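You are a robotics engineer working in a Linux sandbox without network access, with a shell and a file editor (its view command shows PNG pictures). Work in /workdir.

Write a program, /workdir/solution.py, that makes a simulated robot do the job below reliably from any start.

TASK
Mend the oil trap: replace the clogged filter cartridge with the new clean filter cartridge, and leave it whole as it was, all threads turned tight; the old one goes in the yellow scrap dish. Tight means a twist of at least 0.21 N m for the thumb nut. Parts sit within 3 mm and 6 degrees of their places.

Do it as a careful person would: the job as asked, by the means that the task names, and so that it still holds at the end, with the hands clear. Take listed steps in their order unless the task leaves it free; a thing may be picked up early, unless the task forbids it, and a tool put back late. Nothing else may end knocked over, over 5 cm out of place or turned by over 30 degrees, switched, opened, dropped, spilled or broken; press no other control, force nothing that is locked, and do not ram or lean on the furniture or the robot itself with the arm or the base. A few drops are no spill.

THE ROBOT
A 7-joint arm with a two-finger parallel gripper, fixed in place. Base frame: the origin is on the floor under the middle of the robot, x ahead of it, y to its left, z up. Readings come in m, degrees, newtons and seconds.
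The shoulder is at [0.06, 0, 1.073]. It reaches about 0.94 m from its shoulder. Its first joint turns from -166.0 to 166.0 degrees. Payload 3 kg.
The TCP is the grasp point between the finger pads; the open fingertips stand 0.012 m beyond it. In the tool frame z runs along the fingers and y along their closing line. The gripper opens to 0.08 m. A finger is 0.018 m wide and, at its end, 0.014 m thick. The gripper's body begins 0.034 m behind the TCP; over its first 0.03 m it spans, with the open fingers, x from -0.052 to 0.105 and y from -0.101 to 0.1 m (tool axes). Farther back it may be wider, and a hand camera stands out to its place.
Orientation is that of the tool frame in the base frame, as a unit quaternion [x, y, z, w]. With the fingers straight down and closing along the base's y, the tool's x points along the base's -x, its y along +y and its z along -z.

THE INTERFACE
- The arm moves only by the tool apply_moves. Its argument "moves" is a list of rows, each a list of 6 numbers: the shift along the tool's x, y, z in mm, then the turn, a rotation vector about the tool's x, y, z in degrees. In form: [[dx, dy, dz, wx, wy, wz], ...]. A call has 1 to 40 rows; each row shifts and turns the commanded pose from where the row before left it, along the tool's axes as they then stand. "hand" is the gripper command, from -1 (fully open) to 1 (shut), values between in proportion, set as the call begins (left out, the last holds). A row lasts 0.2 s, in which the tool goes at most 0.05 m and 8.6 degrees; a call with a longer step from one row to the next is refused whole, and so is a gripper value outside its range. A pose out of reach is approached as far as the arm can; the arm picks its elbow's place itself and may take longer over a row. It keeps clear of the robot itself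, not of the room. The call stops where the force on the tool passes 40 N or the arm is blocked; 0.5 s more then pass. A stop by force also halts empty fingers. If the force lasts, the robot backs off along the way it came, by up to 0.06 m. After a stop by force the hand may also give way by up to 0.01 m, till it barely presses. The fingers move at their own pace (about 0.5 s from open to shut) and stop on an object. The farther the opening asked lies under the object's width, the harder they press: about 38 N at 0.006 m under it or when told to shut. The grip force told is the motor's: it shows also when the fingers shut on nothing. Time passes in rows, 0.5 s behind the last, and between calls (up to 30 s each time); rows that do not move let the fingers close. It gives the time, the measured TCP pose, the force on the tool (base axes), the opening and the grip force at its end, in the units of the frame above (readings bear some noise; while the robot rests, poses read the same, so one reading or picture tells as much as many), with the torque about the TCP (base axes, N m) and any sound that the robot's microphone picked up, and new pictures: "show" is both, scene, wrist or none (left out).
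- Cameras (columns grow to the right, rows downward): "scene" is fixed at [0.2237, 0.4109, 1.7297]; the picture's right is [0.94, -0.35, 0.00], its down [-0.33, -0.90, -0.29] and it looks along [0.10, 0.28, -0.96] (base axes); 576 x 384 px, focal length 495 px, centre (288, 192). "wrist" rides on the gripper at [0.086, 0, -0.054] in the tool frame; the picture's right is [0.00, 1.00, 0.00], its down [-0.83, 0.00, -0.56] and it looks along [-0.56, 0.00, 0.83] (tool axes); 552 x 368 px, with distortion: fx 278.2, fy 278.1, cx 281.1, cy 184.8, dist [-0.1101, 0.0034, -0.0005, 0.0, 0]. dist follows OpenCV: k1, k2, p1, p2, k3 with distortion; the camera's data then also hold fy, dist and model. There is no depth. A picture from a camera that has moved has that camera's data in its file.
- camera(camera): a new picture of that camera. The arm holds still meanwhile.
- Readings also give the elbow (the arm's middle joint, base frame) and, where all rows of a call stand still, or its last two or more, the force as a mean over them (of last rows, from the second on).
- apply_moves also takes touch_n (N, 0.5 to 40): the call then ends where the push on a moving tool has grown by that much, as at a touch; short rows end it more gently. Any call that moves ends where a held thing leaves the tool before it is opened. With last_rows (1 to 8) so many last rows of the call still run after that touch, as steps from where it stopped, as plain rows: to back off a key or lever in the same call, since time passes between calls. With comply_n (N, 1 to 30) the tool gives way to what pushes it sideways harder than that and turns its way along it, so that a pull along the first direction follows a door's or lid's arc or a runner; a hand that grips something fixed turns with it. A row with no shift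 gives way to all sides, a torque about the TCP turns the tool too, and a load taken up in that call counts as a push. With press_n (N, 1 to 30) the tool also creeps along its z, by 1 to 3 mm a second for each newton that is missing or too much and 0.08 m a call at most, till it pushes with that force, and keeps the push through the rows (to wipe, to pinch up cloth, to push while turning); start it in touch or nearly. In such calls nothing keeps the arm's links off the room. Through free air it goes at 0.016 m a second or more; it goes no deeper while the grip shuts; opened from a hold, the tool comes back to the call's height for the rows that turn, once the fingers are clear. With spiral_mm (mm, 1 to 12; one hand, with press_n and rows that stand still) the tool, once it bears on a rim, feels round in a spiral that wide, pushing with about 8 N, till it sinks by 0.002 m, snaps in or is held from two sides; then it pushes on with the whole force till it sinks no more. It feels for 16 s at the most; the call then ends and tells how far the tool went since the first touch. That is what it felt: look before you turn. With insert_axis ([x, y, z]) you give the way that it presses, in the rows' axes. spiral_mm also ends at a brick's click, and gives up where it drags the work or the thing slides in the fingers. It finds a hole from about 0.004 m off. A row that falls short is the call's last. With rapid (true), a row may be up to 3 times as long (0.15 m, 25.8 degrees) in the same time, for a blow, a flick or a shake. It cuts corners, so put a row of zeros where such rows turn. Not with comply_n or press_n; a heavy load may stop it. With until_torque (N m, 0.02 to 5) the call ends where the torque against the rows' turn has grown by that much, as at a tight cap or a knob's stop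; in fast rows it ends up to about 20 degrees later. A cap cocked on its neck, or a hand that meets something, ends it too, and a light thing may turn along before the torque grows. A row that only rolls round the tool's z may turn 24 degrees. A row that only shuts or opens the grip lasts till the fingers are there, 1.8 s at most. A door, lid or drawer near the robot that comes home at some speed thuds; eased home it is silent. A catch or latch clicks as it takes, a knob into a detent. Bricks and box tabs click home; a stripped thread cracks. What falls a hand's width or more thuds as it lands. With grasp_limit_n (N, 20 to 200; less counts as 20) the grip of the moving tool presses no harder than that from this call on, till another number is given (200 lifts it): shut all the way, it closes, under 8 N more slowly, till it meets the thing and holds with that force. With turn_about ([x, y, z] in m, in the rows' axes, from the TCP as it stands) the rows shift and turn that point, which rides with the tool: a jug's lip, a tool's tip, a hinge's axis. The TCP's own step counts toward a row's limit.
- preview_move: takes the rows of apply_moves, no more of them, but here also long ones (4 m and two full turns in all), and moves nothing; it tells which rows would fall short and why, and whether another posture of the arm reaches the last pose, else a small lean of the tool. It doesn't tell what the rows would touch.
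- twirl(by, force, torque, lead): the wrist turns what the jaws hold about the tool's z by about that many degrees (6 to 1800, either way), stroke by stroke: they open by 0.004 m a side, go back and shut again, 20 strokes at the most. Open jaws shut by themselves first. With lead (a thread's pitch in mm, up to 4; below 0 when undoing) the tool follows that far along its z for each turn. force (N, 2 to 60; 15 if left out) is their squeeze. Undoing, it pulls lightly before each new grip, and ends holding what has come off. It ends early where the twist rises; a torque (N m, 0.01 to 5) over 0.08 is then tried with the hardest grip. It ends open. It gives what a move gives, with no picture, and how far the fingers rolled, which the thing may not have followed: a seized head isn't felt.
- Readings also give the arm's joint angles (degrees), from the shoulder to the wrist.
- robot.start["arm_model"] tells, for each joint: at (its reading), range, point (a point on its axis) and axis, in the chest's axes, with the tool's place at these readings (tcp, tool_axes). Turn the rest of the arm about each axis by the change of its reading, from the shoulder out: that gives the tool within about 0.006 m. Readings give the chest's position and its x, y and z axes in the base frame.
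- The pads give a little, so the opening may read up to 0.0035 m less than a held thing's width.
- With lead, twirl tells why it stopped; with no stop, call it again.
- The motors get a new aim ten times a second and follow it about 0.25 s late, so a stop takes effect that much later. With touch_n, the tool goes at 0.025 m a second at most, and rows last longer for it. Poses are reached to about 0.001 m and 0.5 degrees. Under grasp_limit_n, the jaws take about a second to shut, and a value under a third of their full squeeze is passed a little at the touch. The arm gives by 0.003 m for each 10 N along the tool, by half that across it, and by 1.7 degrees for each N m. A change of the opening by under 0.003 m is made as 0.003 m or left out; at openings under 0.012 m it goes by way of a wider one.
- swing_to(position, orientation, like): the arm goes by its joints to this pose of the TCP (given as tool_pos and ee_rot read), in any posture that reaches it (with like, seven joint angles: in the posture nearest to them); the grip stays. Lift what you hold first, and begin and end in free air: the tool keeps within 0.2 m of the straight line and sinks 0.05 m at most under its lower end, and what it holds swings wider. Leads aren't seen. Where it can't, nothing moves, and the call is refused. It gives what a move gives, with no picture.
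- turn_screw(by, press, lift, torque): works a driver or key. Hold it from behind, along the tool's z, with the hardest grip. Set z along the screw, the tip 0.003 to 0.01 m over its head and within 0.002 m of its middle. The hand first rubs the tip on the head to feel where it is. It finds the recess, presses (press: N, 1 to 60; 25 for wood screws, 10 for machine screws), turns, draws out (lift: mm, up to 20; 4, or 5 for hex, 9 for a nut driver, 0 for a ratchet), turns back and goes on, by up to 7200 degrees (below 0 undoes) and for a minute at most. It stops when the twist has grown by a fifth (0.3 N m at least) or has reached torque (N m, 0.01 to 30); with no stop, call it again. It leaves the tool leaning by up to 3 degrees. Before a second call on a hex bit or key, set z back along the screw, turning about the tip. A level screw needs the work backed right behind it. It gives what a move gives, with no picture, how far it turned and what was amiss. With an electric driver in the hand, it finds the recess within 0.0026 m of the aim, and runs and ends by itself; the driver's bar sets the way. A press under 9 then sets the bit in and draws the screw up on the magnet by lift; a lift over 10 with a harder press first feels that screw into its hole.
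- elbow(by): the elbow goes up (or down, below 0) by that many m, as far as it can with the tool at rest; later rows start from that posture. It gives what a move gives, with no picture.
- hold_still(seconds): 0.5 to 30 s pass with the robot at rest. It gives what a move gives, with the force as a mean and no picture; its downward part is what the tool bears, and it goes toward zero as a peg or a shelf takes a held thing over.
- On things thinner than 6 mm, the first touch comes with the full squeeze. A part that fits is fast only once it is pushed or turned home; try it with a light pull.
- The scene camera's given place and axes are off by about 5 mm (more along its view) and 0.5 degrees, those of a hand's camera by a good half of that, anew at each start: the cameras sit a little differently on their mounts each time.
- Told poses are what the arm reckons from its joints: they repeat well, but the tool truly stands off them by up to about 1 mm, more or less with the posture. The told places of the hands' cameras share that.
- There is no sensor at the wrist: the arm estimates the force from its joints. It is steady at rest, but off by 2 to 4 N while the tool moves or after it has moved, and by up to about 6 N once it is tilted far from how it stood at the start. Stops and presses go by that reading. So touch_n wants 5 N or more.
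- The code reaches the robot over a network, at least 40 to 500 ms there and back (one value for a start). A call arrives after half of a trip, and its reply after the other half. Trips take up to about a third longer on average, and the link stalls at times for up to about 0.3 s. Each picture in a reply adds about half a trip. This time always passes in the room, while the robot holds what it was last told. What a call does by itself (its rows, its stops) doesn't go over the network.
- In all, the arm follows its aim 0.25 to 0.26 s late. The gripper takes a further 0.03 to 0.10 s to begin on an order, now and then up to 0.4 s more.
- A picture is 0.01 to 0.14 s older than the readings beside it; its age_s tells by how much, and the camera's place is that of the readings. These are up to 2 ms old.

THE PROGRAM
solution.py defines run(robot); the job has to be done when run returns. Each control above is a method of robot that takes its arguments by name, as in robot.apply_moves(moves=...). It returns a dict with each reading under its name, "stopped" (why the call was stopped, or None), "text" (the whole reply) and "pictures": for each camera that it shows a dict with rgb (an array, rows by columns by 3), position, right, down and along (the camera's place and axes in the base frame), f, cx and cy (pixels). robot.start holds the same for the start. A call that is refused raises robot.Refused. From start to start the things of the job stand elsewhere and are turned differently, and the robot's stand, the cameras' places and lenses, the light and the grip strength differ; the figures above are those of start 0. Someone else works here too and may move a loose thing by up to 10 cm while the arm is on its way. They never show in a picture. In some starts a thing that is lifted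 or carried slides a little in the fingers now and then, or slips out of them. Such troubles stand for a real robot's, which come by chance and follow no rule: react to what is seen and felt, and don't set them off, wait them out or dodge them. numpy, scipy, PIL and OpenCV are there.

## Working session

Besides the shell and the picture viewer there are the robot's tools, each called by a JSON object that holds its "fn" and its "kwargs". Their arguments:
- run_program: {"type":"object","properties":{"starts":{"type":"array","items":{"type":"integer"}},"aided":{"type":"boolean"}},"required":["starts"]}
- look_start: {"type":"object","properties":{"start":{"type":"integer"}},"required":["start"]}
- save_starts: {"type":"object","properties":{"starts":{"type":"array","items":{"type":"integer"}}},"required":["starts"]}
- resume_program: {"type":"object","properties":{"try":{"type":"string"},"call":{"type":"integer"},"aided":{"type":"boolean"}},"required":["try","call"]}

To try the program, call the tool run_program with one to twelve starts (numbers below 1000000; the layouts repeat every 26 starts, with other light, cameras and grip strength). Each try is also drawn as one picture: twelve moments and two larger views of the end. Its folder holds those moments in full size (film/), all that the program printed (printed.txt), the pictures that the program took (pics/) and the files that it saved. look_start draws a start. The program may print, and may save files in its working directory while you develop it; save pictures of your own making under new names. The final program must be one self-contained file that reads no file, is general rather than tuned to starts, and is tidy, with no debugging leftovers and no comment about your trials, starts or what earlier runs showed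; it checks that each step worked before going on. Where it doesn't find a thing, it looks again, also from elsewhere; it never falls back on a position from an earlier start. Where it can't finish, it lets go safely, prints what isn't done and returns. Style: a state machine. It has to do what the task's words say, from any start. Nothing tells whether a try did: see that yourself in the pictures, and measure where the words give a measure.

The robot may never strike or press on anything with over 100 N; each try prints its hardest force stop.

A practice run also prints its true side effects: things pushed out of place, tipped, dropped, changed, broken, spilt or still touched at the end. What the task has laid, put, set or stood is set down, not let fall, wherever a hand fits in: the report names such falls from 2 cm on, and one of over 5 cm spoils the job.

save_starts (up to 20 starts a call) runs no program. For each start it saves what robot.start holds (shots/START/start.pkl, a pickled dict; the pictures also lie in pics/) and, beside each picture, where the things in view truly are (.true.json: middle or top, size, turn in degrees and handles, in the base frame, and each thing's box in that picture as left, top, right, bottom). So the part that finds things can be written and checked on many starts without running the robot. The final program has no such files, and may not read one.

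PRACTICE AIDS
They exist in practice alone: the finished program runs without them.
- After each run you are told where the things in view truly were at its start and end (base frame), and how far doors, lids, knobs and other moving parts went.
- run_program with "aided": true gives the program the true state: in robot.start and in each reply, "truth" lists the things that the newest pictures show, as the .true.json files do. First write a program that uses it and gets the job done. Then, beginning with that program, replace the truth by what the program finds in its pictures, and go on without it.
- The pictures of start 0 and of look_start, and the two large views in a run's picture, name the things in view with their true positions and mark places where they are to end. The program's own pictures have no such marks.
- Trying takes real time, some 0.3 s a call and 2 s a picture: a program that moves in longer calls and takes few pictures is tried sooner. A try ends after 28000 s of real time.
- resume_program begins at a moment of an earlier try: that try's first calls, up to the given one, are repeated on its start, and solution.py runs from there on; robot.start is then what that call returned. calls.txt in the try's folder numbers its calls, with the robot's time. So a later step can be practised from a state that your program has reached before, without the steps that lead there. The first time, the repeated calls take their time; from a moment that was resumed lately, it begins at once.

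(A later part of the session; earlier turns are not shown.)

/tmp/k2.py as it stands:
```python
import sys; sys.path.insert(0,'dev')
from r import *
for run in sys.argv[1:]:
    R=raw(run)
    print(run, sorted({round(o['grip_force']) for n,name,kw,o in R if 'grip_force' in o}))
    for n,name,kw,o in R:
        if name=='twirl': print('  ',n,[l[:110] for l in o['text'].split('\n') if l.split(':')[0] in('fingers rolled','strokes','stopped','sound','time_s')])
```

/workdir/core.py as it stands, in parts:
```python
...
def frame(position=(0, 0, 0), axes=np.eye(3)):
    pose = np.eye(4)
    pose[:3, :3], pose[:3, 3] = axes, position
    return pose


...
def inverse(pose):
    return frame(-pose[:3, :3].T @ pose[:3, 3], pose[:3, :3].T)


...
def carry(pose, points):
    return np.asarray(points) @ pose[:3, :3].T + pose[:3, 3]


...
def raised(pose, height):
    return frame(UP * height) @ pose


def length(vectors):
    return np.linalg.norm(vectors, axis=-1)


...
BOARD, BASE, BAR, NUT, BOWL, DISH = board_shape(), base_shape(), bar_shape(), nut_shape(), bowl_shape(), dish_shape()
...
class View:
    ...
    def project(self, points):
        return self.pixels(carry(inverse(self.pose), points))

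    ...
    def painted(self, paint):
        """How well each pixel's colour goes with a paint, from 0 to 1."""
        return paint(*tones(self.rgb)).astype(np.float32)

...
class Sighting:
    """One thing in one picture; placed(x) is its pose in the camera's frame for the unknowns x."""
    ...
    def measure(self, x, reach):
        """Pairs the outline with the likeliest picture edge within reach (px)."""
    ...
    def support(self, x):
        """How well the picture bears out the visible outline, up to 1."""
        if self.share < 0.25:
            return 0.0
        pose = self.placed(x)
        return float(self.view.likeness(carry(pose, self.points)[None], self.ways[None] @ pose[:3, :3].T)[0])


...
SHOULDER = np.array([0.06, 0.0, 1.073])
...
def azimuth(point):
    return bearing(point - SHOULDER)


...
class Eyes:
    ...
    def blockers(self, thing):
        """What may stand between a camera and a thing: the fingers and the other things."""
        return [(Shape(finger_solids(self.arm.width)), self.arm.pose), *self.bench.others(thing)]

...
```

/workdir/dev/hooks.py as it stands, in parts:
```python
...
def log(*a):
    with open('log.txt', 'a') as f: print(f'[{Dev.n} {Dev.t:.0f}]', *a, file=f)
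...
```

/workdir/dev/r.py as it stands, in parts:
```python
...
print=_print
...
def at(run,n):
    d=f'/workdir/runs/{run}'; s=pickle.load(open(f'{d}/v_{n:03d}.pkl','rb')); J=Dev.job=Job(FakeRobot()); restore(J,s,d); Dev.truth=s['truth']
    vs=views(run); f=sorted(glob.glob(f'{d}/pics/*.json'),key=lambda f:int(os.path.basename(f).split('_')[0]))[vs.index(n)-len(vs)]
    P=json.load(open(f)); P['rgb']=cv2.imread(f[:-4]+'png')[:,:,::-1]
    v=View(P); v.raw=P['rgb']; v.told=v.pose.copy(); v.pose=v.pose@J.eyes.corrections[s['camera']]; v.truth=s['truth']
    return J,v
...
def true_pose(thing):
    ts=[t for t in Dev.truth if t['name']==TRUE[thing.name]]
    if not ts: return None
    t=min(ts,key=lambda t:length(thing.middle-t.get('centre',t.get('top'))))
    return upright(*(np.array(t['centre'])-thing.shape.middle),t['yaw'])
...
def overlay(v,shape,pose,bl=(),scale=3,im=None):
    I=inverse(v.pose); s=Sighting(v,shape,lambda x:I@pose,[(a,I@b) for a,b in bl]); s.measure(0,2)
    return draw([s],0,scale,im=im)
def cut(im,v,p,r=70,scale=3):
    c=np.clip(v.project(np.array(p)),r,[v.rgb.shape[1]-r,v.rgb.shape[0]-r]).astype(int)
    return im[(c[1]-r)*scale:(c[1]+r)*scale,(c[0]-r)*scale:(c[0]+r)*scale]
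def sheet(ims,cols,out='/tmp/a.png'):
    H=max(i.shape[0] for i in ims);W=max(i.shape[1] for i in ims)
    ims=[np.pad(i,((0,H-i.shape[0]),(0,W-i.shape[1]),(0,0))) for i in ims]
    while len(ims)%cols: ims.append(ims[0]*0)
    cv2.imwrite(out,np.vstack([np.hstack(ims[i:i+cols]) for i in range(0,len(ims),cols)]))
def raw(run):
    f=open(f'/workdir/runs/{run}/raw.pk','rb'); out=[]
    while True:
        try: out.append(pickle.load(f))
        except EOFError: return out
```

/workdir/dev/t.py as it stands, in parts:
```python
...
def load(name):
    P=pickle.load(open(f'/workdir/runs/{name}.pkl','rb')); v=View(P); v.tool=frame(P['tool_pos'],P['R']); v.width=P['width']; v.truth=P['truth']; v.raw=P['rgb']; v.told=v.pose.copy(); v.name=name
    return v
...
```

```bash
cd /workdir; cat > /tmp/q2.py <<'E'
exec(open('/workdir/dev/r.py').read())
J,v=at('023_start0',18)
ims=[]
for mv in J.bench.mat_views:
    im=mv.picture['rgb'][:,:,::-1].copy()
    m=mv.painted(mint)>0.5
    im2=im.copy(); im2[m]=(255,0,255)
    for i in (im,im2):
        p=mv.project(np.array([0.29,0.377,0.72]))
        cv2.circle(i,tuple(int(c) for c in np.clip(p,-99,999)),5,(0,0,255),1)
    ims+=[cv2.resize(np.hstack([im,im2]),None,fx=.6,fy=.6,interpolation=cv2.INTER_AREA)]
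sheet(ims,2)
J,v=at('023_start11',241)
n=J.bench.nuts[1]
im=overlay(v,NUT,n.pose,J.eyes.blockers(n))
J2,v2=at('023_start11',238)
sheet([cv2.resize(v.raw[:,:,::-1],None,fx=1,fy=1),cut(im,v,n.middle,60),],2,'/tmp/b.png')
E
python3 /tmp/q2.py
```

```text
(no output)
```

View /tmp/a.png

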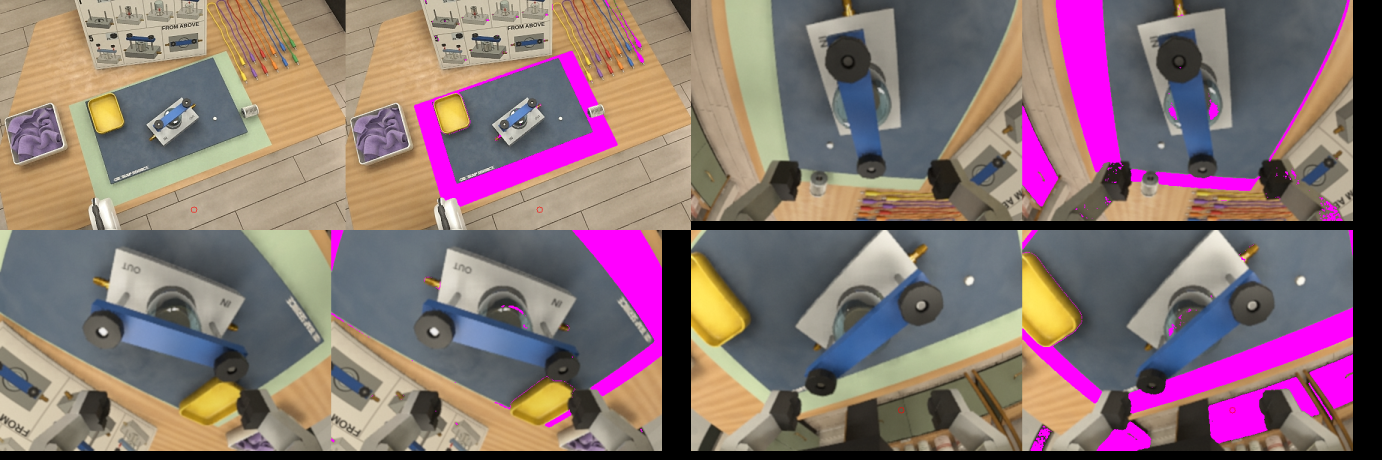

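View /tmp/b.png

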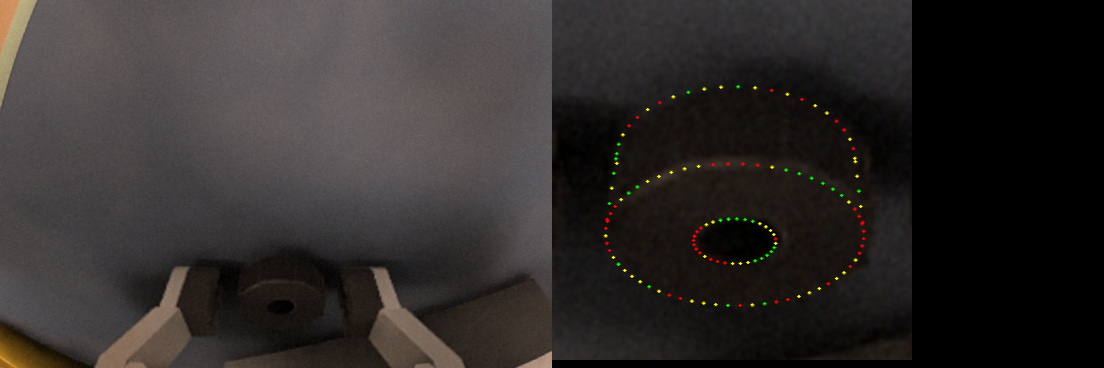

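```bash
cd /workdir; cat > /tmp/q3.py <<'E'
exec(open('/workdir/dev/r.py').read())
np.set_printoptions(precision=1,suppress=True,linewidth=200)
for s in range(26):
    f=f'/workdir/shots/{s}/start.pkl'
    if not os.path.exists(f): continue
    o=pickle.load(open(f,'rb'))
    print(s,np.array(o['tool_pos'])*1e3,o['joint angles'],round(azimuth(np.array(o['tool_pos']))))
print([j['range'] for j in o['arm_model']['joints']] if 'joints' in o['arm_model'] else o['arm_model'])
def q6(tool):
    sh=carry(inverse(tool),SHOULDER); a,b=-0.207-sh[2],length(sh[:2])-0.088
    D=np.hypot(a,b); g=np.degrees(np.arccos(np.clip((0.3928**2+D*D-0.3266**2)/(2*0.3928*D),-1,1)))
    return 180-np.degrees(np.arctan2(b,a))+g
for run in ['023_start22','023_start2','023_start9','023_start0','023_start7']:
    R=[(n,o) for n,name,kw,o in raw(run) if 'joint angles' in o]
    Q=np.array([o['joint angles'] for n,o in R]); P=np.array([q6(frame(o['tool_pos'],Rotation.from_quat(o['ee_rot']).as_matrix())) for n,o in R])
    print(run,Q.min(0),Q.max(0),'q6 err',np.percentile(Q[:,5]-P,[0,10,50,90,100]))
    print('   q3',Q[::max(1,len(Q)//14),2])
for n,name,kw,o in raw('023_start22')[20:23]: print(o['joint angles'],q6(frame(o['tool_pos'],Rotation.from_quat(o['ee_rot']).as_matrix())),[l for l in o['text'].split('\n') if 'reach' in l])
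E
python3 /tmp/q3.py
```

```text
0 [  95.8  373.7 1060.7] [75.6, -30.3, 8.4, 149.9, 4.8, 60.3, 80.4] 85
1 [ 186.7  433.2 1097.1] [72.8, -17.7, 0.8, 133.8, 0.2, 64.0, 73.5] 74
2 [-159.6  458.4 1107.6] [95.9, -8.7, 18.7, 122.6, 3.1, 65.7, 113.2] 116
3 [ 227.9  375.8 1082.8] [65.0, -24.3, 0.8, 142.0, 0.4, 62.3, 65.6] 66
4 [ 301.5  470.8 1030.3] [61.6, -0.6, 1.2, 125.6, 0.0, 55.0, 62.7] 63
5 [ 333.9  448.7 1069.8] [58.4, -3.6, 0.2, 123.0, 0.0, 60.6, 58.6] 59
6 [ 369.2  106.8 1107.7] [26.1, -42.3, -6.0, 151.2, -4.1, 71.1, 22.9] 19
7 [ 410.6  280.4 1073.8] [37.4, -17.0, 1.2, 136.7, 0.3, 60.3, 38.4] 39
8 [ 422.3  336.7 1099.2] [42.6, -10.3, 0.3, 126.0, 0.0, 64.2, 42.9] 43
9 [ 386.1  294.1 1064. ] [41.7, -18.2, 0.4, 139.3, 0.1, 58.8, 41.9] 42
10 [-209.3  512.2 1066.3] [124.3, 5.6, -6.8, 112.3, 0.8, 62.2, 117.2] 118
11 [  87.5  374.5 1049.3] [73.9, -29.7, 11.4, 150.9, 6.6, 58.6, 80.3] 86
12 [ 444.1  -36.2 1097.3] [-4.1, -29.9, -1.1, 144.3, -0.6, 65.5, -4.8] -5
13 [  45.5  549.4 1108.5] [90.0, -1.2, 1.5, 114.3, 0.1, 66.7, 91.4] 92
14 [ 348.1  432.4 1020.8] [56.3, -1.4, 0.0, 128.1, 0.0, 53.4, 56.3] 56
15 [  96.7  431.6 1067.1] [72.1, -20.0, 12.2, 140.0, 4.9, 59.5, 81.1] 85
16 [-139.9  482.8 1083.5] [64.6, -7.0, 46.4, 122.3, 5.7, 62.7, 108.1] 112
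17 [-123.2  532.  1061.2] [118.2, 3.1, -9.3, 116.3, 0.8, 60.5, 108.4] 109
18 [-192.4  362.5 1106.2] [55.1, -42.4, 57.9, 132.1, 35.9, 76.7, 95.3] 125
19 [ 161.4  361.4 1032.6] [74.1, -28.0, 0.3, 152.8, 0.2, 55.2, 74.2] 74
20 [ 389.6  376.  1094.3] [48.8, -9.1, 0.0, 125.5, 0.0, 63.7, 48.7] 49
21 [ 443.5  292.  1094.6] [36.4, -12.2, 0.8, 128.6, 0.2, 63.7, 37.2] 37
22 [ 419.4  252.4 1067.8] [34.3, -18.4, 0.7, 138.9, 0.2, 59.4, 34.8] 35
23 [ 481.1  220.9 1094.4] [27.0, -13.3, 0.7, 129.9, 0.1, 63.4, 27.6] 28
24 [-114.   448.2 1081.5] [80.1, -13.7, 29.5, 130.3, 7.6, 61.9, 105.2] 111
25 [ 388.2  232.4 1024.5] [35.2, -22.1, 0.1, 149.1, 0.0, 53.0, 35.2] 35
{'at': [35.16, -22.05, 0.09, 149.05, 0.03, 53.04, 35.22], 'range': [[-164.0, 164.0], [-99.0, 99.0], [-164.0, 164.0], [6.0, 174.0], [-164.0, 164.0], [-33.0, 179.0], [-209.0, 119.0]], 'point': [[0.06, 0.0, 0.0], [0.06, 0.0, 0.0], [-0.037, -0.0683, 0.2929], [0.0254, -0.0242, 0.3239], [0.3165, 0.1814, 0.1587], [0.3165, 0.1814, 0.1587], [0.3883, 0.2321, 0.0516]], 'axis': [[0.0, 0.0, 1.0], [-0.5759, 0.8175, 0.0], [-0.3069, -0.2162, 0.9268], [-0.5771, 0.8166, -0.0006], [0.6524, 0.4606, -0.6018], [-0.5769, 0.8168, -0.0002], [-0.0005, -0.0006, -1.0]], 'slides': [False, False, False, False, False, False, False], 'tcp': [0.3883, 0.232, -0.0484], 'tool_axes': [[-1.0, -0.0002, 0.0005], [-0.0002, 1.0, -0.0006], [-0.0005, -0.0006, -1.0]]}
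023_start22 [  -5.5  -18.4  -23.5   51.9  -63.9  -33.  -156. ] [ 97.9  80.9  65.4 145.2   1.8  75.1  93.8] q6 err [-233.8  -79.3  -50.4  -39.   -28.1]
   q3 [  0.7 -16.   35.6  61.3  33.6  26.   46.   52.6  34.6  56.2  48.1  30.7  33.9   1.9  20.3]
023_start2 [  29.    -8.7  -15.4   45.3  -44.4   15.6 -157.4] [ 95.9  78.9  47.3 133.9  14.1  73.6 113.2] q6 err [-136.6  -89.8  -71.4  -57.3  -21.9]
   q3 [ 18.7  32.3 -13.3  28.7 -15.   21.6  16.6  17.2  -0.4  -1.2  -1.3  42.1  43.3  35.4  45. ]
023_start9 [  13.5  -18.2   -2.5   43.1  -43.6   23.6 -164.5] [ 66.2  70.9  46.5 139.3   2.5  74.6  76.6] q6 err [-123.8  -68.9  -43.   -38.5  -21.3]
   q3 [ 0.4 36.8 37.6 34.3 34.9 27.2 24.9 20.3 29.   1.8  0.7 21.7 38.1 38.4 32.8]
023_start0 [  37.   -30.3    2.5   45.2  -40.9   36.7 -156.7] [ 75.6  78.3  42.9 149.9   4.8  73.8  80.4] q6 err [-96.5 -96.  -57.7 -48.4 -20.5]
   q3 [ 8.4  2.5 42.9 18.7 15.6 15.3 10.5 17.2 10.4 16.4 11.2 17.5 10.5 16.6 11.4 11.1 18.4]
023_start7 [  15.4  -17.    -2.7   53.4  -59.5   21.8 -154.4] [ 79.4  74.8  61.4 136.7   0.3  69.4  80.5] q6 err [-128.1  -86.3  -62.   -48.5  -30.3]
   q3 [ 1.2  8.6 49.1  3.9  4.3 14.8 17.7 13.6 24.6  3.7  4.7  8.8 47.3 44. ]
[87.7, 33.6, -12.3, 140.1, 0.5, -33.0, 10.1] 200.76365117596865 ['out of reach, approached as far as the arm can: row 20 (row 20: joint 6 at its end (1 is at the shoulder); short by 0.006 m and 0.0 degrees)']
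[88.6, 34.2, -13.5, 139.7, -1.1, -32.6, 12.0] 200.42515796941458 ['out of reach, approached as far as the arm can: row 2 (row 2: joint 6 at its end (1 is at the shoulder); short by 0.006 m and 0.0 degrees)']
[88.5, 34.7, -13.4, 139.5, -1.1, -32.9, 12.1] 200.749033419075 ['out of reach, approached as far as the arm can: row 2 (row 2: joint 6 at its end (1 is at the shoulder); short by 0.006 m and 0.0 degrees)']
```

```bash
cd /workdir; W=260 dev/lg 023_start2 15 36 all; cat runs/023_start2/printed.txt; ls runs/023_start2 | grep -v "^v_\|^st_"
```

```text
[15 37] spot clean cartridge 1.25 [1.25] err [ 0.2 0.4 -0. ]
[16 40] . apply 1 [0. 0. 0. 0. 0. 0.] {'hand': 1.0, gl: 25} -> [504.6 745.4 773.4] F [0.9, -0.9, 1.3] w 0.0374
[16 40] clasp clean cartridge w 0.0374 err [-0.1 0.5 0. ] tool-err [-0.4 0.2 0.2] local [21.7 -0. 39.9]
[17 45] . apply 12 [ 41.2 -117.3 -185.5 5.1 -0.1 8.9] {} -> [570. 584.4 913.9] F [0.2, -0.4, 0.7] w 0.0374
[18 46] . apply 1 [-0.9 -1.2 1.1 -0.2 0.3 -0.1] {} -> [572.7 585.4 912.5] F [-0.8, -0.1, 1.3] w 0.0374
[19 46] see_held clean cartridge True [1.16, 1.17] err [ 0.4 0.8 -0. ] tilt 0.7/0 tool-err [-0.7 0. 0.5] local [20.9 -0.1 40.5]
[20 48] !! TRUE clean cartridge in hand [4. 0.2 6. 0.9] [0.572, 0.586, 0.886] 1 55.0
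[20 48] . apply 1 [ 0.4 0.4 -0.2 -0. 0.9 -0.1] {} -> [571.9 585.3 913.7] F [-0.1, -0.7, 1.5] w 0.0374
[21 48] !! TRUE clean cartridge in hand [ 67.6 -0.5 119.6 -0.1] [0.572, 0.585, 0.753] 0 46.0
[21 48] . apply 36 [ 71.6 -0.2 129.3 0.1 -0. 0.1] {'touch_n': 7} -> [572.1 585.2 910.9] F [0.2, -0.7, 2.1] w 0.0174 ['heard: thud', 'stopped in row 1: the held thing left the tool; the commanded pose is now the measured one']
[21 48] lower clean cartridge above 137.3 err [ 0.6 1.3 137.3] tilt 0.1/0 tool-err [ -67.6 0.5 -119.6] local [20.9 -0.1 40.5]
[21 48] PRINT Trying to stand the clean cartridge within reach: something is in the way of the clean cartridge.
[21 48] ===== RECOVER
[22 50] . apply 1 [0. 0. 0. 0. 0. 0.] {'hand': -0.3, gl: 200} -> [572.1 585.2 910.9] F [0.1, -0.7, 2.5] w 0.0518
[23 51] . apply 1 [0. 0. 0. 0. 0. 0.] {} -> [572.1 585.2 910.9] F [0.0, -0.7, 2.3] w 0.0518
[24 53] . apply 6 [ 54.4 14.4 -118.7 4. 28.8 14.8] {} -> [ 513. 518.1 1009.9] F [-0.1, 1.5, 0.0] w 0.0518
[25 53] spot clean cartridge 1.33 [1.33] err [-0.8 0. -0. ]
[25 53] seek clean cartridge err [-0.8 0. -0. ]
[26 54] . apply 2 [0. 0. 0. 0. 0. 0.] {'touch_n': 22} -> [ 513.2 518.6 1009.9] F [0.0, 1.1, 0.3] w 0.0518
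[26 54] ===== READY_CARTRIDGE
[26 54] ===== BRING_TRAP_NEAR
[26 54] ===== UNDO_NUTS
[27 55] . apply 1 [0. 0. 0. 0. 0. 0.] {'hand': -0.05, gl: 200} -> [ 513.3 518.6 1009.9] F [0.0, 1.2, 0.3] w 0.0418
[28 61] . apply 24 [-165.1 38.6 129.7 -0.1 -0.2 -188.6] {} -> [266. 648.6 880.8] F [1.2, 0.8, 0.1] w 0.0418
[29 61] spot oil trap 0.99 [0.99] err [-0.6 -0.4 -0.5] dyaw -0.0
[30 62] . apply 1 [-0.4 -0. -0. -0.2 -0.1 0. ] {} -> [265.8 648.6 880.6] F [0.4, 0.8, 0.3] w 0.0418
[31 65] . apply 8 [-0.2 -0. 33. 0.1 -0.1 -0. ] {'touch_n': 11} -> [265.5 648.3 847.6] F [-0.1, 0.5, 1.6] w 0.0418
[32 66] . apply 2 [ 0. 0. 0. 0. 0. -0.] {'hand': 0.0, gl: 200} -> [265.2 648.3 847.8] F [0.0, 0.6, 1.5] w 0.0389
[34 69] . apply 11 [ 0. 0. 0. 0. 0. 239.9] {'hand': 0.0, gl: 200} -> [265.9 648.5 848.1] F [0.0, 0.2, 1.1] w 0.0389
[36 71] . apply 1 [-0.3 0.4 -0. 0. 0. -0. ] {} -> [265.6 648.4 847.9] F [-0.2, -0.1, 1.1] w 0.0389
[36 71] gauge first nut height 0.00 err [-0.1 0.7 0.6] yaw -12.0
Trying to stand the clean cartridge within reach: something is in the way of the clean cartridge.
The oil trap is mended, and the clogged cartridge is in the scrap dish.
calls 400 sim 828s real 1217s cpu 37s
calls.txt
film
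film.png
log.txt
mat.pkl
pics
printed.txt
raw.pk
solution.py
```

```bash
cd /workdir; for s in 2 4 7 9 22; do echo == $s; grep "lower" runs/023_start$s/log.txt | sed -e 's/  */ /g' | awk '{printf "%s%s:%s ", $4,$5,$0~/above/?gensub(/.*above ([-0-9.]*).*/,"\\1",1):""}'; echo; grep -c press_n runs/023_start$s/log.txt; done; python3 /tmp/k2.py 023_start2 023_start4 023_start7 023_start9 023_start22 | cut -c1-200 | head -40; W=230 dev/lg 023_start7 56 64 all
```

```text
== 2
cleancartridge:137.3 firstthumb:0.1 secondthumb:-0.3 clampbar:-0.4 bowlabove:-0.1 cloggedcartridge:-0.2 cleancartridge:14.5 bowlabove:0.0 clampbar:0.2 secondthumb:0.5 firstthumb:0.2 
3
== 4
cleancartridge:0.4 firstthumb:-0.0 secondthumb:0.5 clampbar:0.2 bowlabove:0.1 cloggedcartridge:-0.7 cleancartridge:-0.6 bowlabove:-0.1 clampbar:0.1 secondthumb:0.2 firstthumb:-0.2 
0
== 7
cleancartridge:0.4 firstthumb:-0.1 secondthumb:0.4 clampbar:0.5 bowlabove:0.1 cloggedcartridge:0.0 cleancartridge:0.8 bowlabove:0.0 clampbar:0.4 secondthumb:3.9 firstthumb:0.4 
2
== 9
firstthumb:-0.1 secondthumb:0.3 clampbar:0.4 bowlabove:0.2 cloggedcartridge:-0.6 cleancartridge:-0.2 bowlabove:0.2 clampbar:0.3 secondthumb:0.1 firstthumb:0.2 
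0
== 22
cleancartridge:40.2 cleancartridge:-0.1 firstthumb:-0.0 secondthumb:-0.2 clampbar:0.1 bowlabove:-0.1 cloggedcartridge:-0.5 cleancartridge:-0.0 bowlabove:0.1 clampbar:0.1 secondthumb:0.3 firstthumb:0.0 
0
023_start2 [0, 19, 20, 21, 22, 34, 35, 36]
   362 ['time_s: 736.4', 'fingers rolled: 101.0', 'strokes: 3', 'stopped: the twist at the wrist rose to the torque asked for']
   374 ['time_s: 766.8', 'fingers rolled: 180.0', 'strokes: 2']
   380 ['time_s: 786.8', 'fingers rolled: 21.0', 'strokes: 2', 'stopped: the twist at the wrist rose to the torque asked for']
   392 ['time_s: 817.5', 'fingers rolled: 11.0', 'strokes: 2', 'stopped: the twist at the wrist rose to the torque asked for']
023_start4 [0, 24, 25, 26, 40, 41, 42]
   371 ['time_s: 689.6', 'fingers rolled: 64.0', 'strokes: 3', 'stopped: the twist at the wrist rose to the torque asked for']
   383 ['time_s: 716.0', 'fingers rolled: 180.0', 'strokes: 2']
   389 ['time_s: 733.7', 'fingers rolled: 1.0', 'strokes: 2', 'stopped: the twist at the wrist rose to the torque asked for']
   401 ['time_s: 765.0', 'fingers rolled: 36.0', 'strokes: 2', 'stopped: the twist at the wrist rose to the torque asked for']
023_start7 [0, 24, 25, 26, 40, 41, 42]
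   362 ['time_s: 658.1', 'fingers rolled: 59.0', 'strokes: 2', 'stopped: the twist at the wrist rose to the torque asked for']
   374 ['time_s: 686.2', 'fingers rolled: 1.0', 'strokes: 2', 'stopped: the twist at the wrist rose to the torque asked for']
   386 ['time_s: 718.3', 'fingers rolled: 59.0', 'strokes: 2', 'stopped: the twist at the wrist rose to the torque asked for']
023_start9 [0, 21, 22, 23, 24, 34, 35, 36]
   361 ['time_s: 737.0', 'fingers rolled: 64.0', 'strokes: 3', 'stopped: the twist at the wrist rose to the torque asked for']
   373 ['time_s: 768.6', 'fingers rolled: 11.0', 'strokes: 2', 'stopped: the twist at the wrist rose to the torque asked for']
   385 ['time_s: 802.3', 'fingers rolled: 22.0', 'strokes: 2', 'stopped: the twist at the wrist rose to the torque asked for']
023_start22 [0, 21, 22, 23, 45, 46, 47]
   360 ['time_s: 696.6', 'fingers rolled: 102.0', 'strokes: 3', 'stopped: the twist at the wrist rose to the torque asked for']
   372 ['time_s: 725.3', 'fingers rolled: 180.0', 'strokes: 2']
   378 ['time_s: 746.2', 'fingers rolled: 59.0', 'strokes: 2', 'stopped: the twist at the wrist rose to the torque asked for']
   390 ['time_s: 783.4', 'fingers rolled: 180.0', 'strokes: 3']
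   396 ['time_s: 808.0', 'fingers rolled: 180.0', 'strokes: 3']
   402 ['time_s: 833.0', 'fingers rolled: 180.0', 'strokes: 3']
   408 ['time_s: 852.2', 'fingers rolled: 22.0', 'strokes: 2', 'stopped: the twist at the wrist rose to the torque asked for']
[56 118] . apply 12 [ 0. 0. 0. 0. 0. 240.3] {'hand': 0.0, gl: 200} -> [310.4 649.6 854.9] F [-0.8, 1.0, -0.5] w 0.0396
[57 120] . apply 11 [ 0. 0. -0.8 0. 0. -240. ] {'hand': 1.0, gl: 200} -> [306.5 649.1 855.5] F [-8.6, -1.4, 1.6] w 0.0262
[58 122] . apply 2 [-0. 0. -3. 0. 0. 0.] {} -> [307.2 648.9 856.2] F [-5.8, 2.6, -3.2] w 0.0262
[59 122] . apply 2 [ 0. -0. 3. 0. 0. 0.] {} -> [306.4 649. 855.4] F [-7.4, -1.7, 1.7] w 0.0262
[60 126] . apply 11 [ 0. 0. 0. 0. 0. 239.8] {'hand': 0.0, gl: 200} -> [310.8 649. 855. ] F [-1.1, 0.8, -1.4] w 0.0401
[61 129] !! TRUE oil trap at rest [-5. 1.8 0.5 1. ] [0.361, 0.656, 0.787] 1 4.0
[61 129] !! TRUE clogged cartridge at rest [-5. 1.8 1. 1. ] [0.361, 0.656, 0.781] 1 4.0
[61 129] !! TRUE bowl at rest [-5. 1.8 1. 1. ] [0.361, 0.656, 0.789] 1 4.0
[61 129] !! TRUE clamp bar at rest [-4. 1.8 1. 1. ] [0.362, 0.656, 0.828] 1 4.0
[61 129] !! TRUE first nut at rest [-4.2 2.5 1.4 1. ] [0.306, 0.652, 0.849] 1 3.0
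[61 129] !! TRUE second nut at rest [-3.8 2. 0.5 1. ] [0.418, 0.661, 0.841] 1 4.0
[61 129] . apply 11 [ 0. 0. -0.8 0. 0. -240. ] {'hand': 1.0, gl: 200} -> [304.9 649.6 857. ] F [-8.7, -0.1, 0.7] w 0.0279
[62 130] . apply 2 [-0. 0. -3. 0. 0. 0.] {} -> [306. 648.7 857.8] F [-6.9, -0.7, -1.9] w 0.0279
[63 131] . apply 2 [ 0. -0. 3. 0. 0. 0.] {} -> [305.3 648.9 856.9] F [-9.2, -2.4, 1.5] w 0.0279
[64 133] . apply 2 [ 0. 0. 0. 0. 0. -0.2] {'hand': 0.0, gl: 200} -> [309.9 649.5 855.9] F [-0.3, 0.6, 0.5] w 0.0398
```

```bash
cd /workdir; W=200 dev/lg 023_start7 33 56 all; W=200 dev/lg 023_start7 64 78 all
```

```text
[34 70] . apply 1 [ 0.6 0.2 0. 0. 0. -0. ] {} -> [309.9 649.8 847.8] F [-0.1, 0.7, 0.1] w 0.0418
[34 70] gauge first nut height 0.00 err [ 0.6 -0.3 0.5] yaw 5.0
[35 73] . apply 11 [ 0. 0. -0.8 0. 0. -240. ] {'hand': 1.0, gl: 200} -> [308.9 649.4 848.9] F [-2.7, -0.6, -0.4] w 0.0274
[36 76] . apply 12 [ 0. 0. 0. 0. 0. 240.7] {'hand': 0.0, gl: 200} -> [309.6 650. 848.7] F [-0.3, 0.9, 0.1] w 0.0403
[37 79] . apply 11 [ 0. 0. -0.8 0. 0. -240. ] {'hand': 1.0, gl: 200} -> [309.4 649.9 849.7] F [-0.9, 1.6, 0.4] w 0.0262
[38 82] . apply 11 [ 0. 0. 0. 0. 0. 239.4] {'hand': 0.0, gl: 200} -> [309.2 650.3 849.7] F [-1.0, -0.1, 0.6] w 0.0401
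[39 85] . apply 11 [ 0. 0. -0.8 0. 0. -240. ] {'hand': 1.0, gl: 200} -> [309.1 649.8 850.5] F [-0.7, -0.3, -1.0] w 0.0279
[40 86] . apply 2 [0. 0. 0. 0. 0. 0.2] {'hand': 0.0, gl: 200} -> [309.5 650.1 850.4] F [0.0, 0.2, -0.6] w 0.0398
[42 89] . apply 12 [ 0. 0. 0. 0. 0. 240.1] {'hand': 0.0, gl: 200} -> [309.2 650.3 850.6] F [-1.9, 1.1, -0.2] w 0.0398
[44 90] . apply 1 [-0.1 -0.3 0.1 0.1 -0. 0. ] {} -> [309.3 649.9 850.6] F [-1.9, 0.6, 0.0] w 0.0398
[44 90] gauge first nut height 2.61 err [ 0.8 -0.6 0.1] yaw 2.0
[45 93] . apply 11 [ 0. 0. -0.8 0. 0. -240. ] {'hand': 1.0, gl: 200} -> [309.1 649.7 851.4] F [-1.0, -0.2, -0.9] w 0.0275
[46 96] . apply 11 [ 0. 0. 0. 0. 0. 239.8] {'hand': 0.0, gl: 200} -> [309.1 650.5 851.9] F [-1.0, 1.0, -0.6] w 0.0396
[47 99] . apply 11 [ 0. 0. -0.8 0. 0. -240. ] {'hand': 1.0, gl: 200} -> [309. 649.6 852.4] F [-4.0, -0.7, -0.3] w 0.0262
[48 102] . apply 12 [ 0. 0. 0. 0. 0. 240.2] {'hand': 0.0, gl: 200} -> [310.7 649.5 852.3] F [-1.6, 1.6, -0.1] w 0.0401
[49 106] . apply 11 [ 0. 0. -0.8 0. 0. -240. ] {'hand': 1.0, gl: 200} -> [308.8 649. 852.8] F [-3.6, -1.7, -1.3] w 0.0279
[50 107] . apply 2 [ 0. 0. 0. 0. 0. -0.1] {'hand': 0.0, gl: 200} -> [309.6 649.4 853.1] F [-1.0, 0.3, -0.3] w 0.0399
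[52 110] . apply 11 [ 0. 0. 0. 0. 0. 239.9] {'hand': 0.0, gl: 200} -> [309.1 649.7 853.1] F [-2.0, 0.2, -0.6] w 0.0399
[54 111] . apply 1 [-0.7 -0.1 -0.1 0.1 0. -0. ] {} -> [310.7 649.3 853.7] F [-1.9, 0.7, -0.6] w 0.0399
[54 111] gauge first nut height 5.46 err [ 1.2 -0.5 0.9] yaw 3.0
[55 114] . apply 11 [ 0. 0. -0.8 0. 0. -240. ] {'hand': 1.0, gl: 200} -> [307.5 649.4 854.3] F [-5.0, -2.4, -1.0] w 0.0275
[56 118] . apply 12 [ 0. 0. 0. 0. 0. 240.3] {'hand': 0.0, gl: 200} -> [310.4 649.6 854.9] F [-0.8, 1.0, -0.5] w 0.0396
[64 133] . apply 2 [ 0. 0. 0. 0. 0. -0.2] {'hand': 0.0, gl: 200} -> [309.9 649.5 855.9] F [-0.3, 0.6, 0.5] w 0.0398
[66 136] . apply 11 [ 0. 0. 0. 0. 0. 239.9] {'hand': 0.0, gl: 200} -> [310.2 649.5 856.1] F [-1.0, -0.2, 0.3] w 0.0398
[68 137] . apply 1 [ 4.6 1.2 0.6 -0.1 0. 0. ] {} -> [306. 651.6 856.3] F [-1.1, 1.0, 0.1] w 0.0398
[68 137] gauge first nut height 7.72 err [1. 0.1 0.2] yaw 3.0
[69 140] . apply 11 [ 0. 0. -0.8 0. 0. -240. ] {'hand': 1.0, gl: 200} -> [306. 651. 857.] F [-0.4, 0.3, -0.5] w 0.0275
[70 141] . apply 2 [ 0. -0. -3. 0. 0. 0.] {} -> [305.9 650.9 859.3] F [-0.6, 0.6, -0.7] w 0.0275
[71 145] . apply 11 [130.8 232.7 -24.3 -0. -0.3 20.1] {} -> [564.7 579.4 884.3] F [-1.7, 1.0, 0.2] w 0.0275
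[72 145] see_held first nut True [1.03, 1.03] err [ 0.7 -0.7 -0.1] tilt 0.2/1 yaw -137.0 tool-err [0.2 1. 0.1] local [ 0.1 0.1 15.9]
[73 147] . apply 1 [ 0.3 -0.4 -0. -0.1 -0.2 0. ] {} -> [564.2 580.3 884.4] F [-1.3, 0.7, 0.0] w 0.0275
[74 154] . apply 36 [ 1.4 0.2 148.2 0. -0.1 0. ] {'touch_n': 7} -> [563.8 579.8 743.8] F [-1.2, 0.2, 0.7] w 0.0275 ["stopped in row 35: the force on the tool changed by as much as was asked; the comma
[74 154] lower first nut above -0.1 err [ 0.8 -0.3 -0.6] tilt 0.1/1 yaw -137.0 tool-err [0.5 0.7 0.6] local [ 0.1 0.1 15.9]
[75 155] . apply 1 [0. 0. 0. 0. 0. 0.] {'hand': -0.05, gl: 200} -> [563.8 579.8 743.7] F [-0.9, 0.3, 0.3] w 0.0417
[76 157] . apply 7 [ -0.9 0. -136.3 0. -0. 0. ] {} -> [563.3 580.1 880. ] F [-0.8, 0.1, -0.2] w 0.0417
[77 157] spot first nut 1.07 [1.07] err [ 1.3 -0.8 0.5] yaw -137.0
[77 157] let_go first nut err [ 1.3 -0.8 0.5] yaw -137.0
[78 158] . apply 1 [0. 0. 0. 0. 0. 0.] {'hand': -0.05, gl: 200} -> [563.3 580.1 880. ] F [-0.9, 0.0, -0.1] w 0.0417
```

```bash
cd /workdir; W=200 dev/lg 023_start22 350 416 | grep -v "spot"; cat > /tmp/q4.py <<'E'
exec(open('/workdir/dev/r.py').read())
for run in sys.argv[1:]:
  for n,name,kw,o in raw(run):
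    if name=='twirl':
        print(run,n,kw['torque'],[l for l in o['text'].split('\n') if l.split(':')[0] in('fingers rolled','strokes','stopped')],[ (t['centre'][2],t['yaw']) for t in o.get('truth',[]) if t['name']=='thumb nut'],[ (t['centre'][:2],t['yaw']) for t in o.get('truth',[]) if t['name']=='oil trap base'])
E
python3 /tmp/q4.py 023_start22 023_start4 | sed -e 's/the twist at the wrist rose to the torque asked for/OK/' | cut -c1-220
```

```text
[359 680] gauge first nut height 0.32 err [ 0.1 -0.3 -0.2] yaw -166.0
[371 714] gauge second nut height 0.32 err [-0.1 0.3 -0.2] yaw -116.0
[377 731] gauge second nut height 0.00 err [-0.3 0.3 0.5] yaw 173.0
[389 764] gauge first nut height -0.12 err [-0.8 0.2 0.3] yaw 96.0
[395 790] gauge first nut height -0.14 err [-0.5 -0.6 0.3] yaw 95.0
[401 814] gauge first nut height -0.10 err [ 0.3 -0.3 0.4] yaw 95.0
[407 839] gauge first nut height -0.32 err [-0.1 0.1 0.1] yaw 94.0
[409 853] ===== PUT_TRAP_BACK
[409 853] ===== INSPECT
[411 858] seek scrap dish err [-0.3 -0.8 -0. ] tilt 0.0/None dyaw -0.2
[413 859] seek clogged cartridge err [-0.2 -0.4 -0. ]
[415 861] seek oil trap err [-0.3 0.2 -0.5] dyaw 0.7
[416 861] see_seated clamp bar True [0.81] err [-0.3 0.2 0. ] dyaw -0.3
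[416 861] see_seated first nut True [1.11] err [-0.1 -0.6 0.5] yaw 94.0
[416 861] see_seated second nut True [1.08] err [-0.5 0. 0.5] yaw 172.0
[416 861] PRINT The oil trap is mended, and the clogged cartridge is in the scrap dish.
[416 861] PRINT calls 416 sim 861s real 1371s cpu 44s
023_start22 360 0.3 ['fingers rolled: 102.0', 'strokes: 3', 'stopped: OK'] [(0.84, 96.0), (0.841, -116.0)] [([0.42, 0.641], -4.0)]
023_start22 372 0.3 ['fingers rolled: 180.0', 'strokes: 2'] [(0.84, 96.0), (0.84, 173.0)] [([0.42, 0.641], -5.0)]
023_start22 378 0.3 ['fingers rolled: 59.0', 'strokes: 2', 'stopped: OK'] [(0.84, 96.0), (0.84, 173.0)] [([0.42, 0.641], -5.0)]
023_start22 390 0.3 ['fingers rolled: 180.0', 'strokes: 3'] [(0.84, 95.0), (0.84, 172.0)] [([0.42, 0.641], -5.0)]
023_start22 396 0.3 ['fingers rolled: 180.0', 'strokes: 3'] [(0.84, 95.0), (0.84, 172.0)] [([0.42, 0.641], -5.0)]
023_start22 402 0.3 ['fingers rolled: 180.0', 'strokes: 3'] [(0.84, 94.0), (0.84, 172.0)] [([0.42, 0.641], -6.0)]
023_start22 408 0.27 ['fingers rolled: 22.0', 'strokes: 2', 'stopped: OK'] [(0.84, 94.0), (0.84, 172.0)] [([0.42, 0.641], -6.0)]
023_start4 371 0.3 ['fingers rolled: 64.0', 'strokes: 3', 'stopped: OK'] [(0.84, -94.0), (0.841, 100.0)] [([0.317, 0.677], 51.0)]
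023_start4 383 0.3 ['fingers rolled: 180.0', 'strokes: 2'] [(0.84, -94.0), (0.84, 32.0)] [([0.317, 0.676], 50.0)]
023_start4 389 0.3 ['fingers rolled: 1.0', 'strokes: 2', 'stopped: OK'] [(0.84, -94.0), (0.84, 29.0)] [([0.317, 0.676], 50.0)]
023_start4 401 0.3 ['fingers rolled: 36.0', 'strokes: 2', 'stopped: OK'] [(0.84, -95.0), (0.84, 29.0)] [([0.317, 0.676], 50.0)]
```

```bash
cd /workdir; cat > /tmp/q5.py <<'E'
exec(open('/workdir/dev/r.py').read())
import re
ims=[]
for run in ['021_start3','021_start8','021_start13','022_start5','023_start2','023_start4','023_start7','023_start9','023_start11','023_start22']:
    ns=[int(l.split()[0][1:]) for l in open(f'/workdir/runs/{run}/log.txt') if 'see_held bowl' in l]
    for n in ns:
        J,v=at(run,n); b=J.bench.bowl; tp=true_pose(b)
        if tp is None: continue
        tz=(tp-b.pose)[2,3]
        I=inverse(v.pose); bl=[(a,I@p) for a,p in J.eyes.blockers(b)]
        out=[]
        for dz in np.arange(-0.016,0.0161,0.001):
            p=raised(b.pose,dz); s=Sighting(v,BOWL,lambda x:I@p,bl); s.measure(0,2); out.append(s.support(0)/BOWL.crisp)
        out=np.array(out); k=out.argmax()
        print(run[4:],n,'true %.1f'%(tz*1e3),'best',k-16,'%.2f'%out[k],'second %.2f'%out[np.abs(np.arange(33)-k)>2].max(),'share %.2f'%s.share)
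        if len(ims)<6 and n==ns[-1]: ims.append(cv2.resize(overlay(v,BOWL,b.pose,J.eyes.blockers(b),2),None,fx=.42,fy=.42,interpolation=cv2.INTER_AREA))
sheet(ims,3)
E
python3 /tmp/q5.py
```

```text
start3 150 true 0.3 best -1 1.32 second 1.08 share 0.57
start3 200 true -0.2 best 1 1.07 second 0.73 share 0.57
start3 203 true 0.7 best 1 1.22 second 1.02 share 0.57
start8 144 true 0.2 best 1 0.90 second 0.73 share 0.57
start8 194 true -0.5 best 0 1.40 second 0.97 share 0.57
start8 197 true 0.1 best 1 0.96 second 0.83 share 0.57
start13 153 true -0.1 best 0 0.99 second 0.70 share 0.56
start13 204 true -0.3 best 2 0.92 second 0.75 share 0.56
start13 207 true -0.1 best -11 1.21 second 1.19 share 0.56
start5 147 true 0.2 best 1 0.87 second 0.73 share 0.56
start5 191 true 0.6 best 0 1.27 second 0.90 share 0.56
start5 194 true -0.2 best 0 1.34 second 1.13 share 0.56
start2 153 true 0.2 best 0 1.31 second 1.10 share 0.59
start2 204 true -0.5 best -1 1.50 second 1.12 share 0.52
start2 207 true 0.4 best 0 1.36 second 1.24 share 0.59
start4 167 true 0.4 best 0 0.97 second 0.84 share 0.55
start4 213 true -0.2 best 0 1.10 second 0.82 share 0.55
start4 216 true -0.0 best -16 1.38 second 1.34 share 0.55
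start7 144 true -0.2 best 0 1.21 second 0.93 share 0.64
start7 189 true -1.0 best 0 1.36 second 1.16 share 0.60
start7 192 true -0.3 best 0 1.18 second 0.87 share 0.60
start9 155 true -0.8 best 0 1.19 second 0.96 share 0.54
start9 200 true 0.1 best -1 1.31 second 1.01 share 0.54
start9 203 true 0.1 best 0 1.42 second 1.32 share 0.54
start11 165 true -0.4 best 1 1.13 second 0.84 share 0.55
start11 210 true 0.3 best 1 1.06 second 0.83 share 0.54
start11 213 true -0.5 best -9 1.19 second 1.11 share 0.54
start22 157 true 0.5 best 0 1.19 second 1.04 share 0.61
start22 202 true -0.5 best -1 1.22 second 1.10 share 0.58
start22 205 true -0.1 best -1 1.30 second 1.22 share 0.60
```

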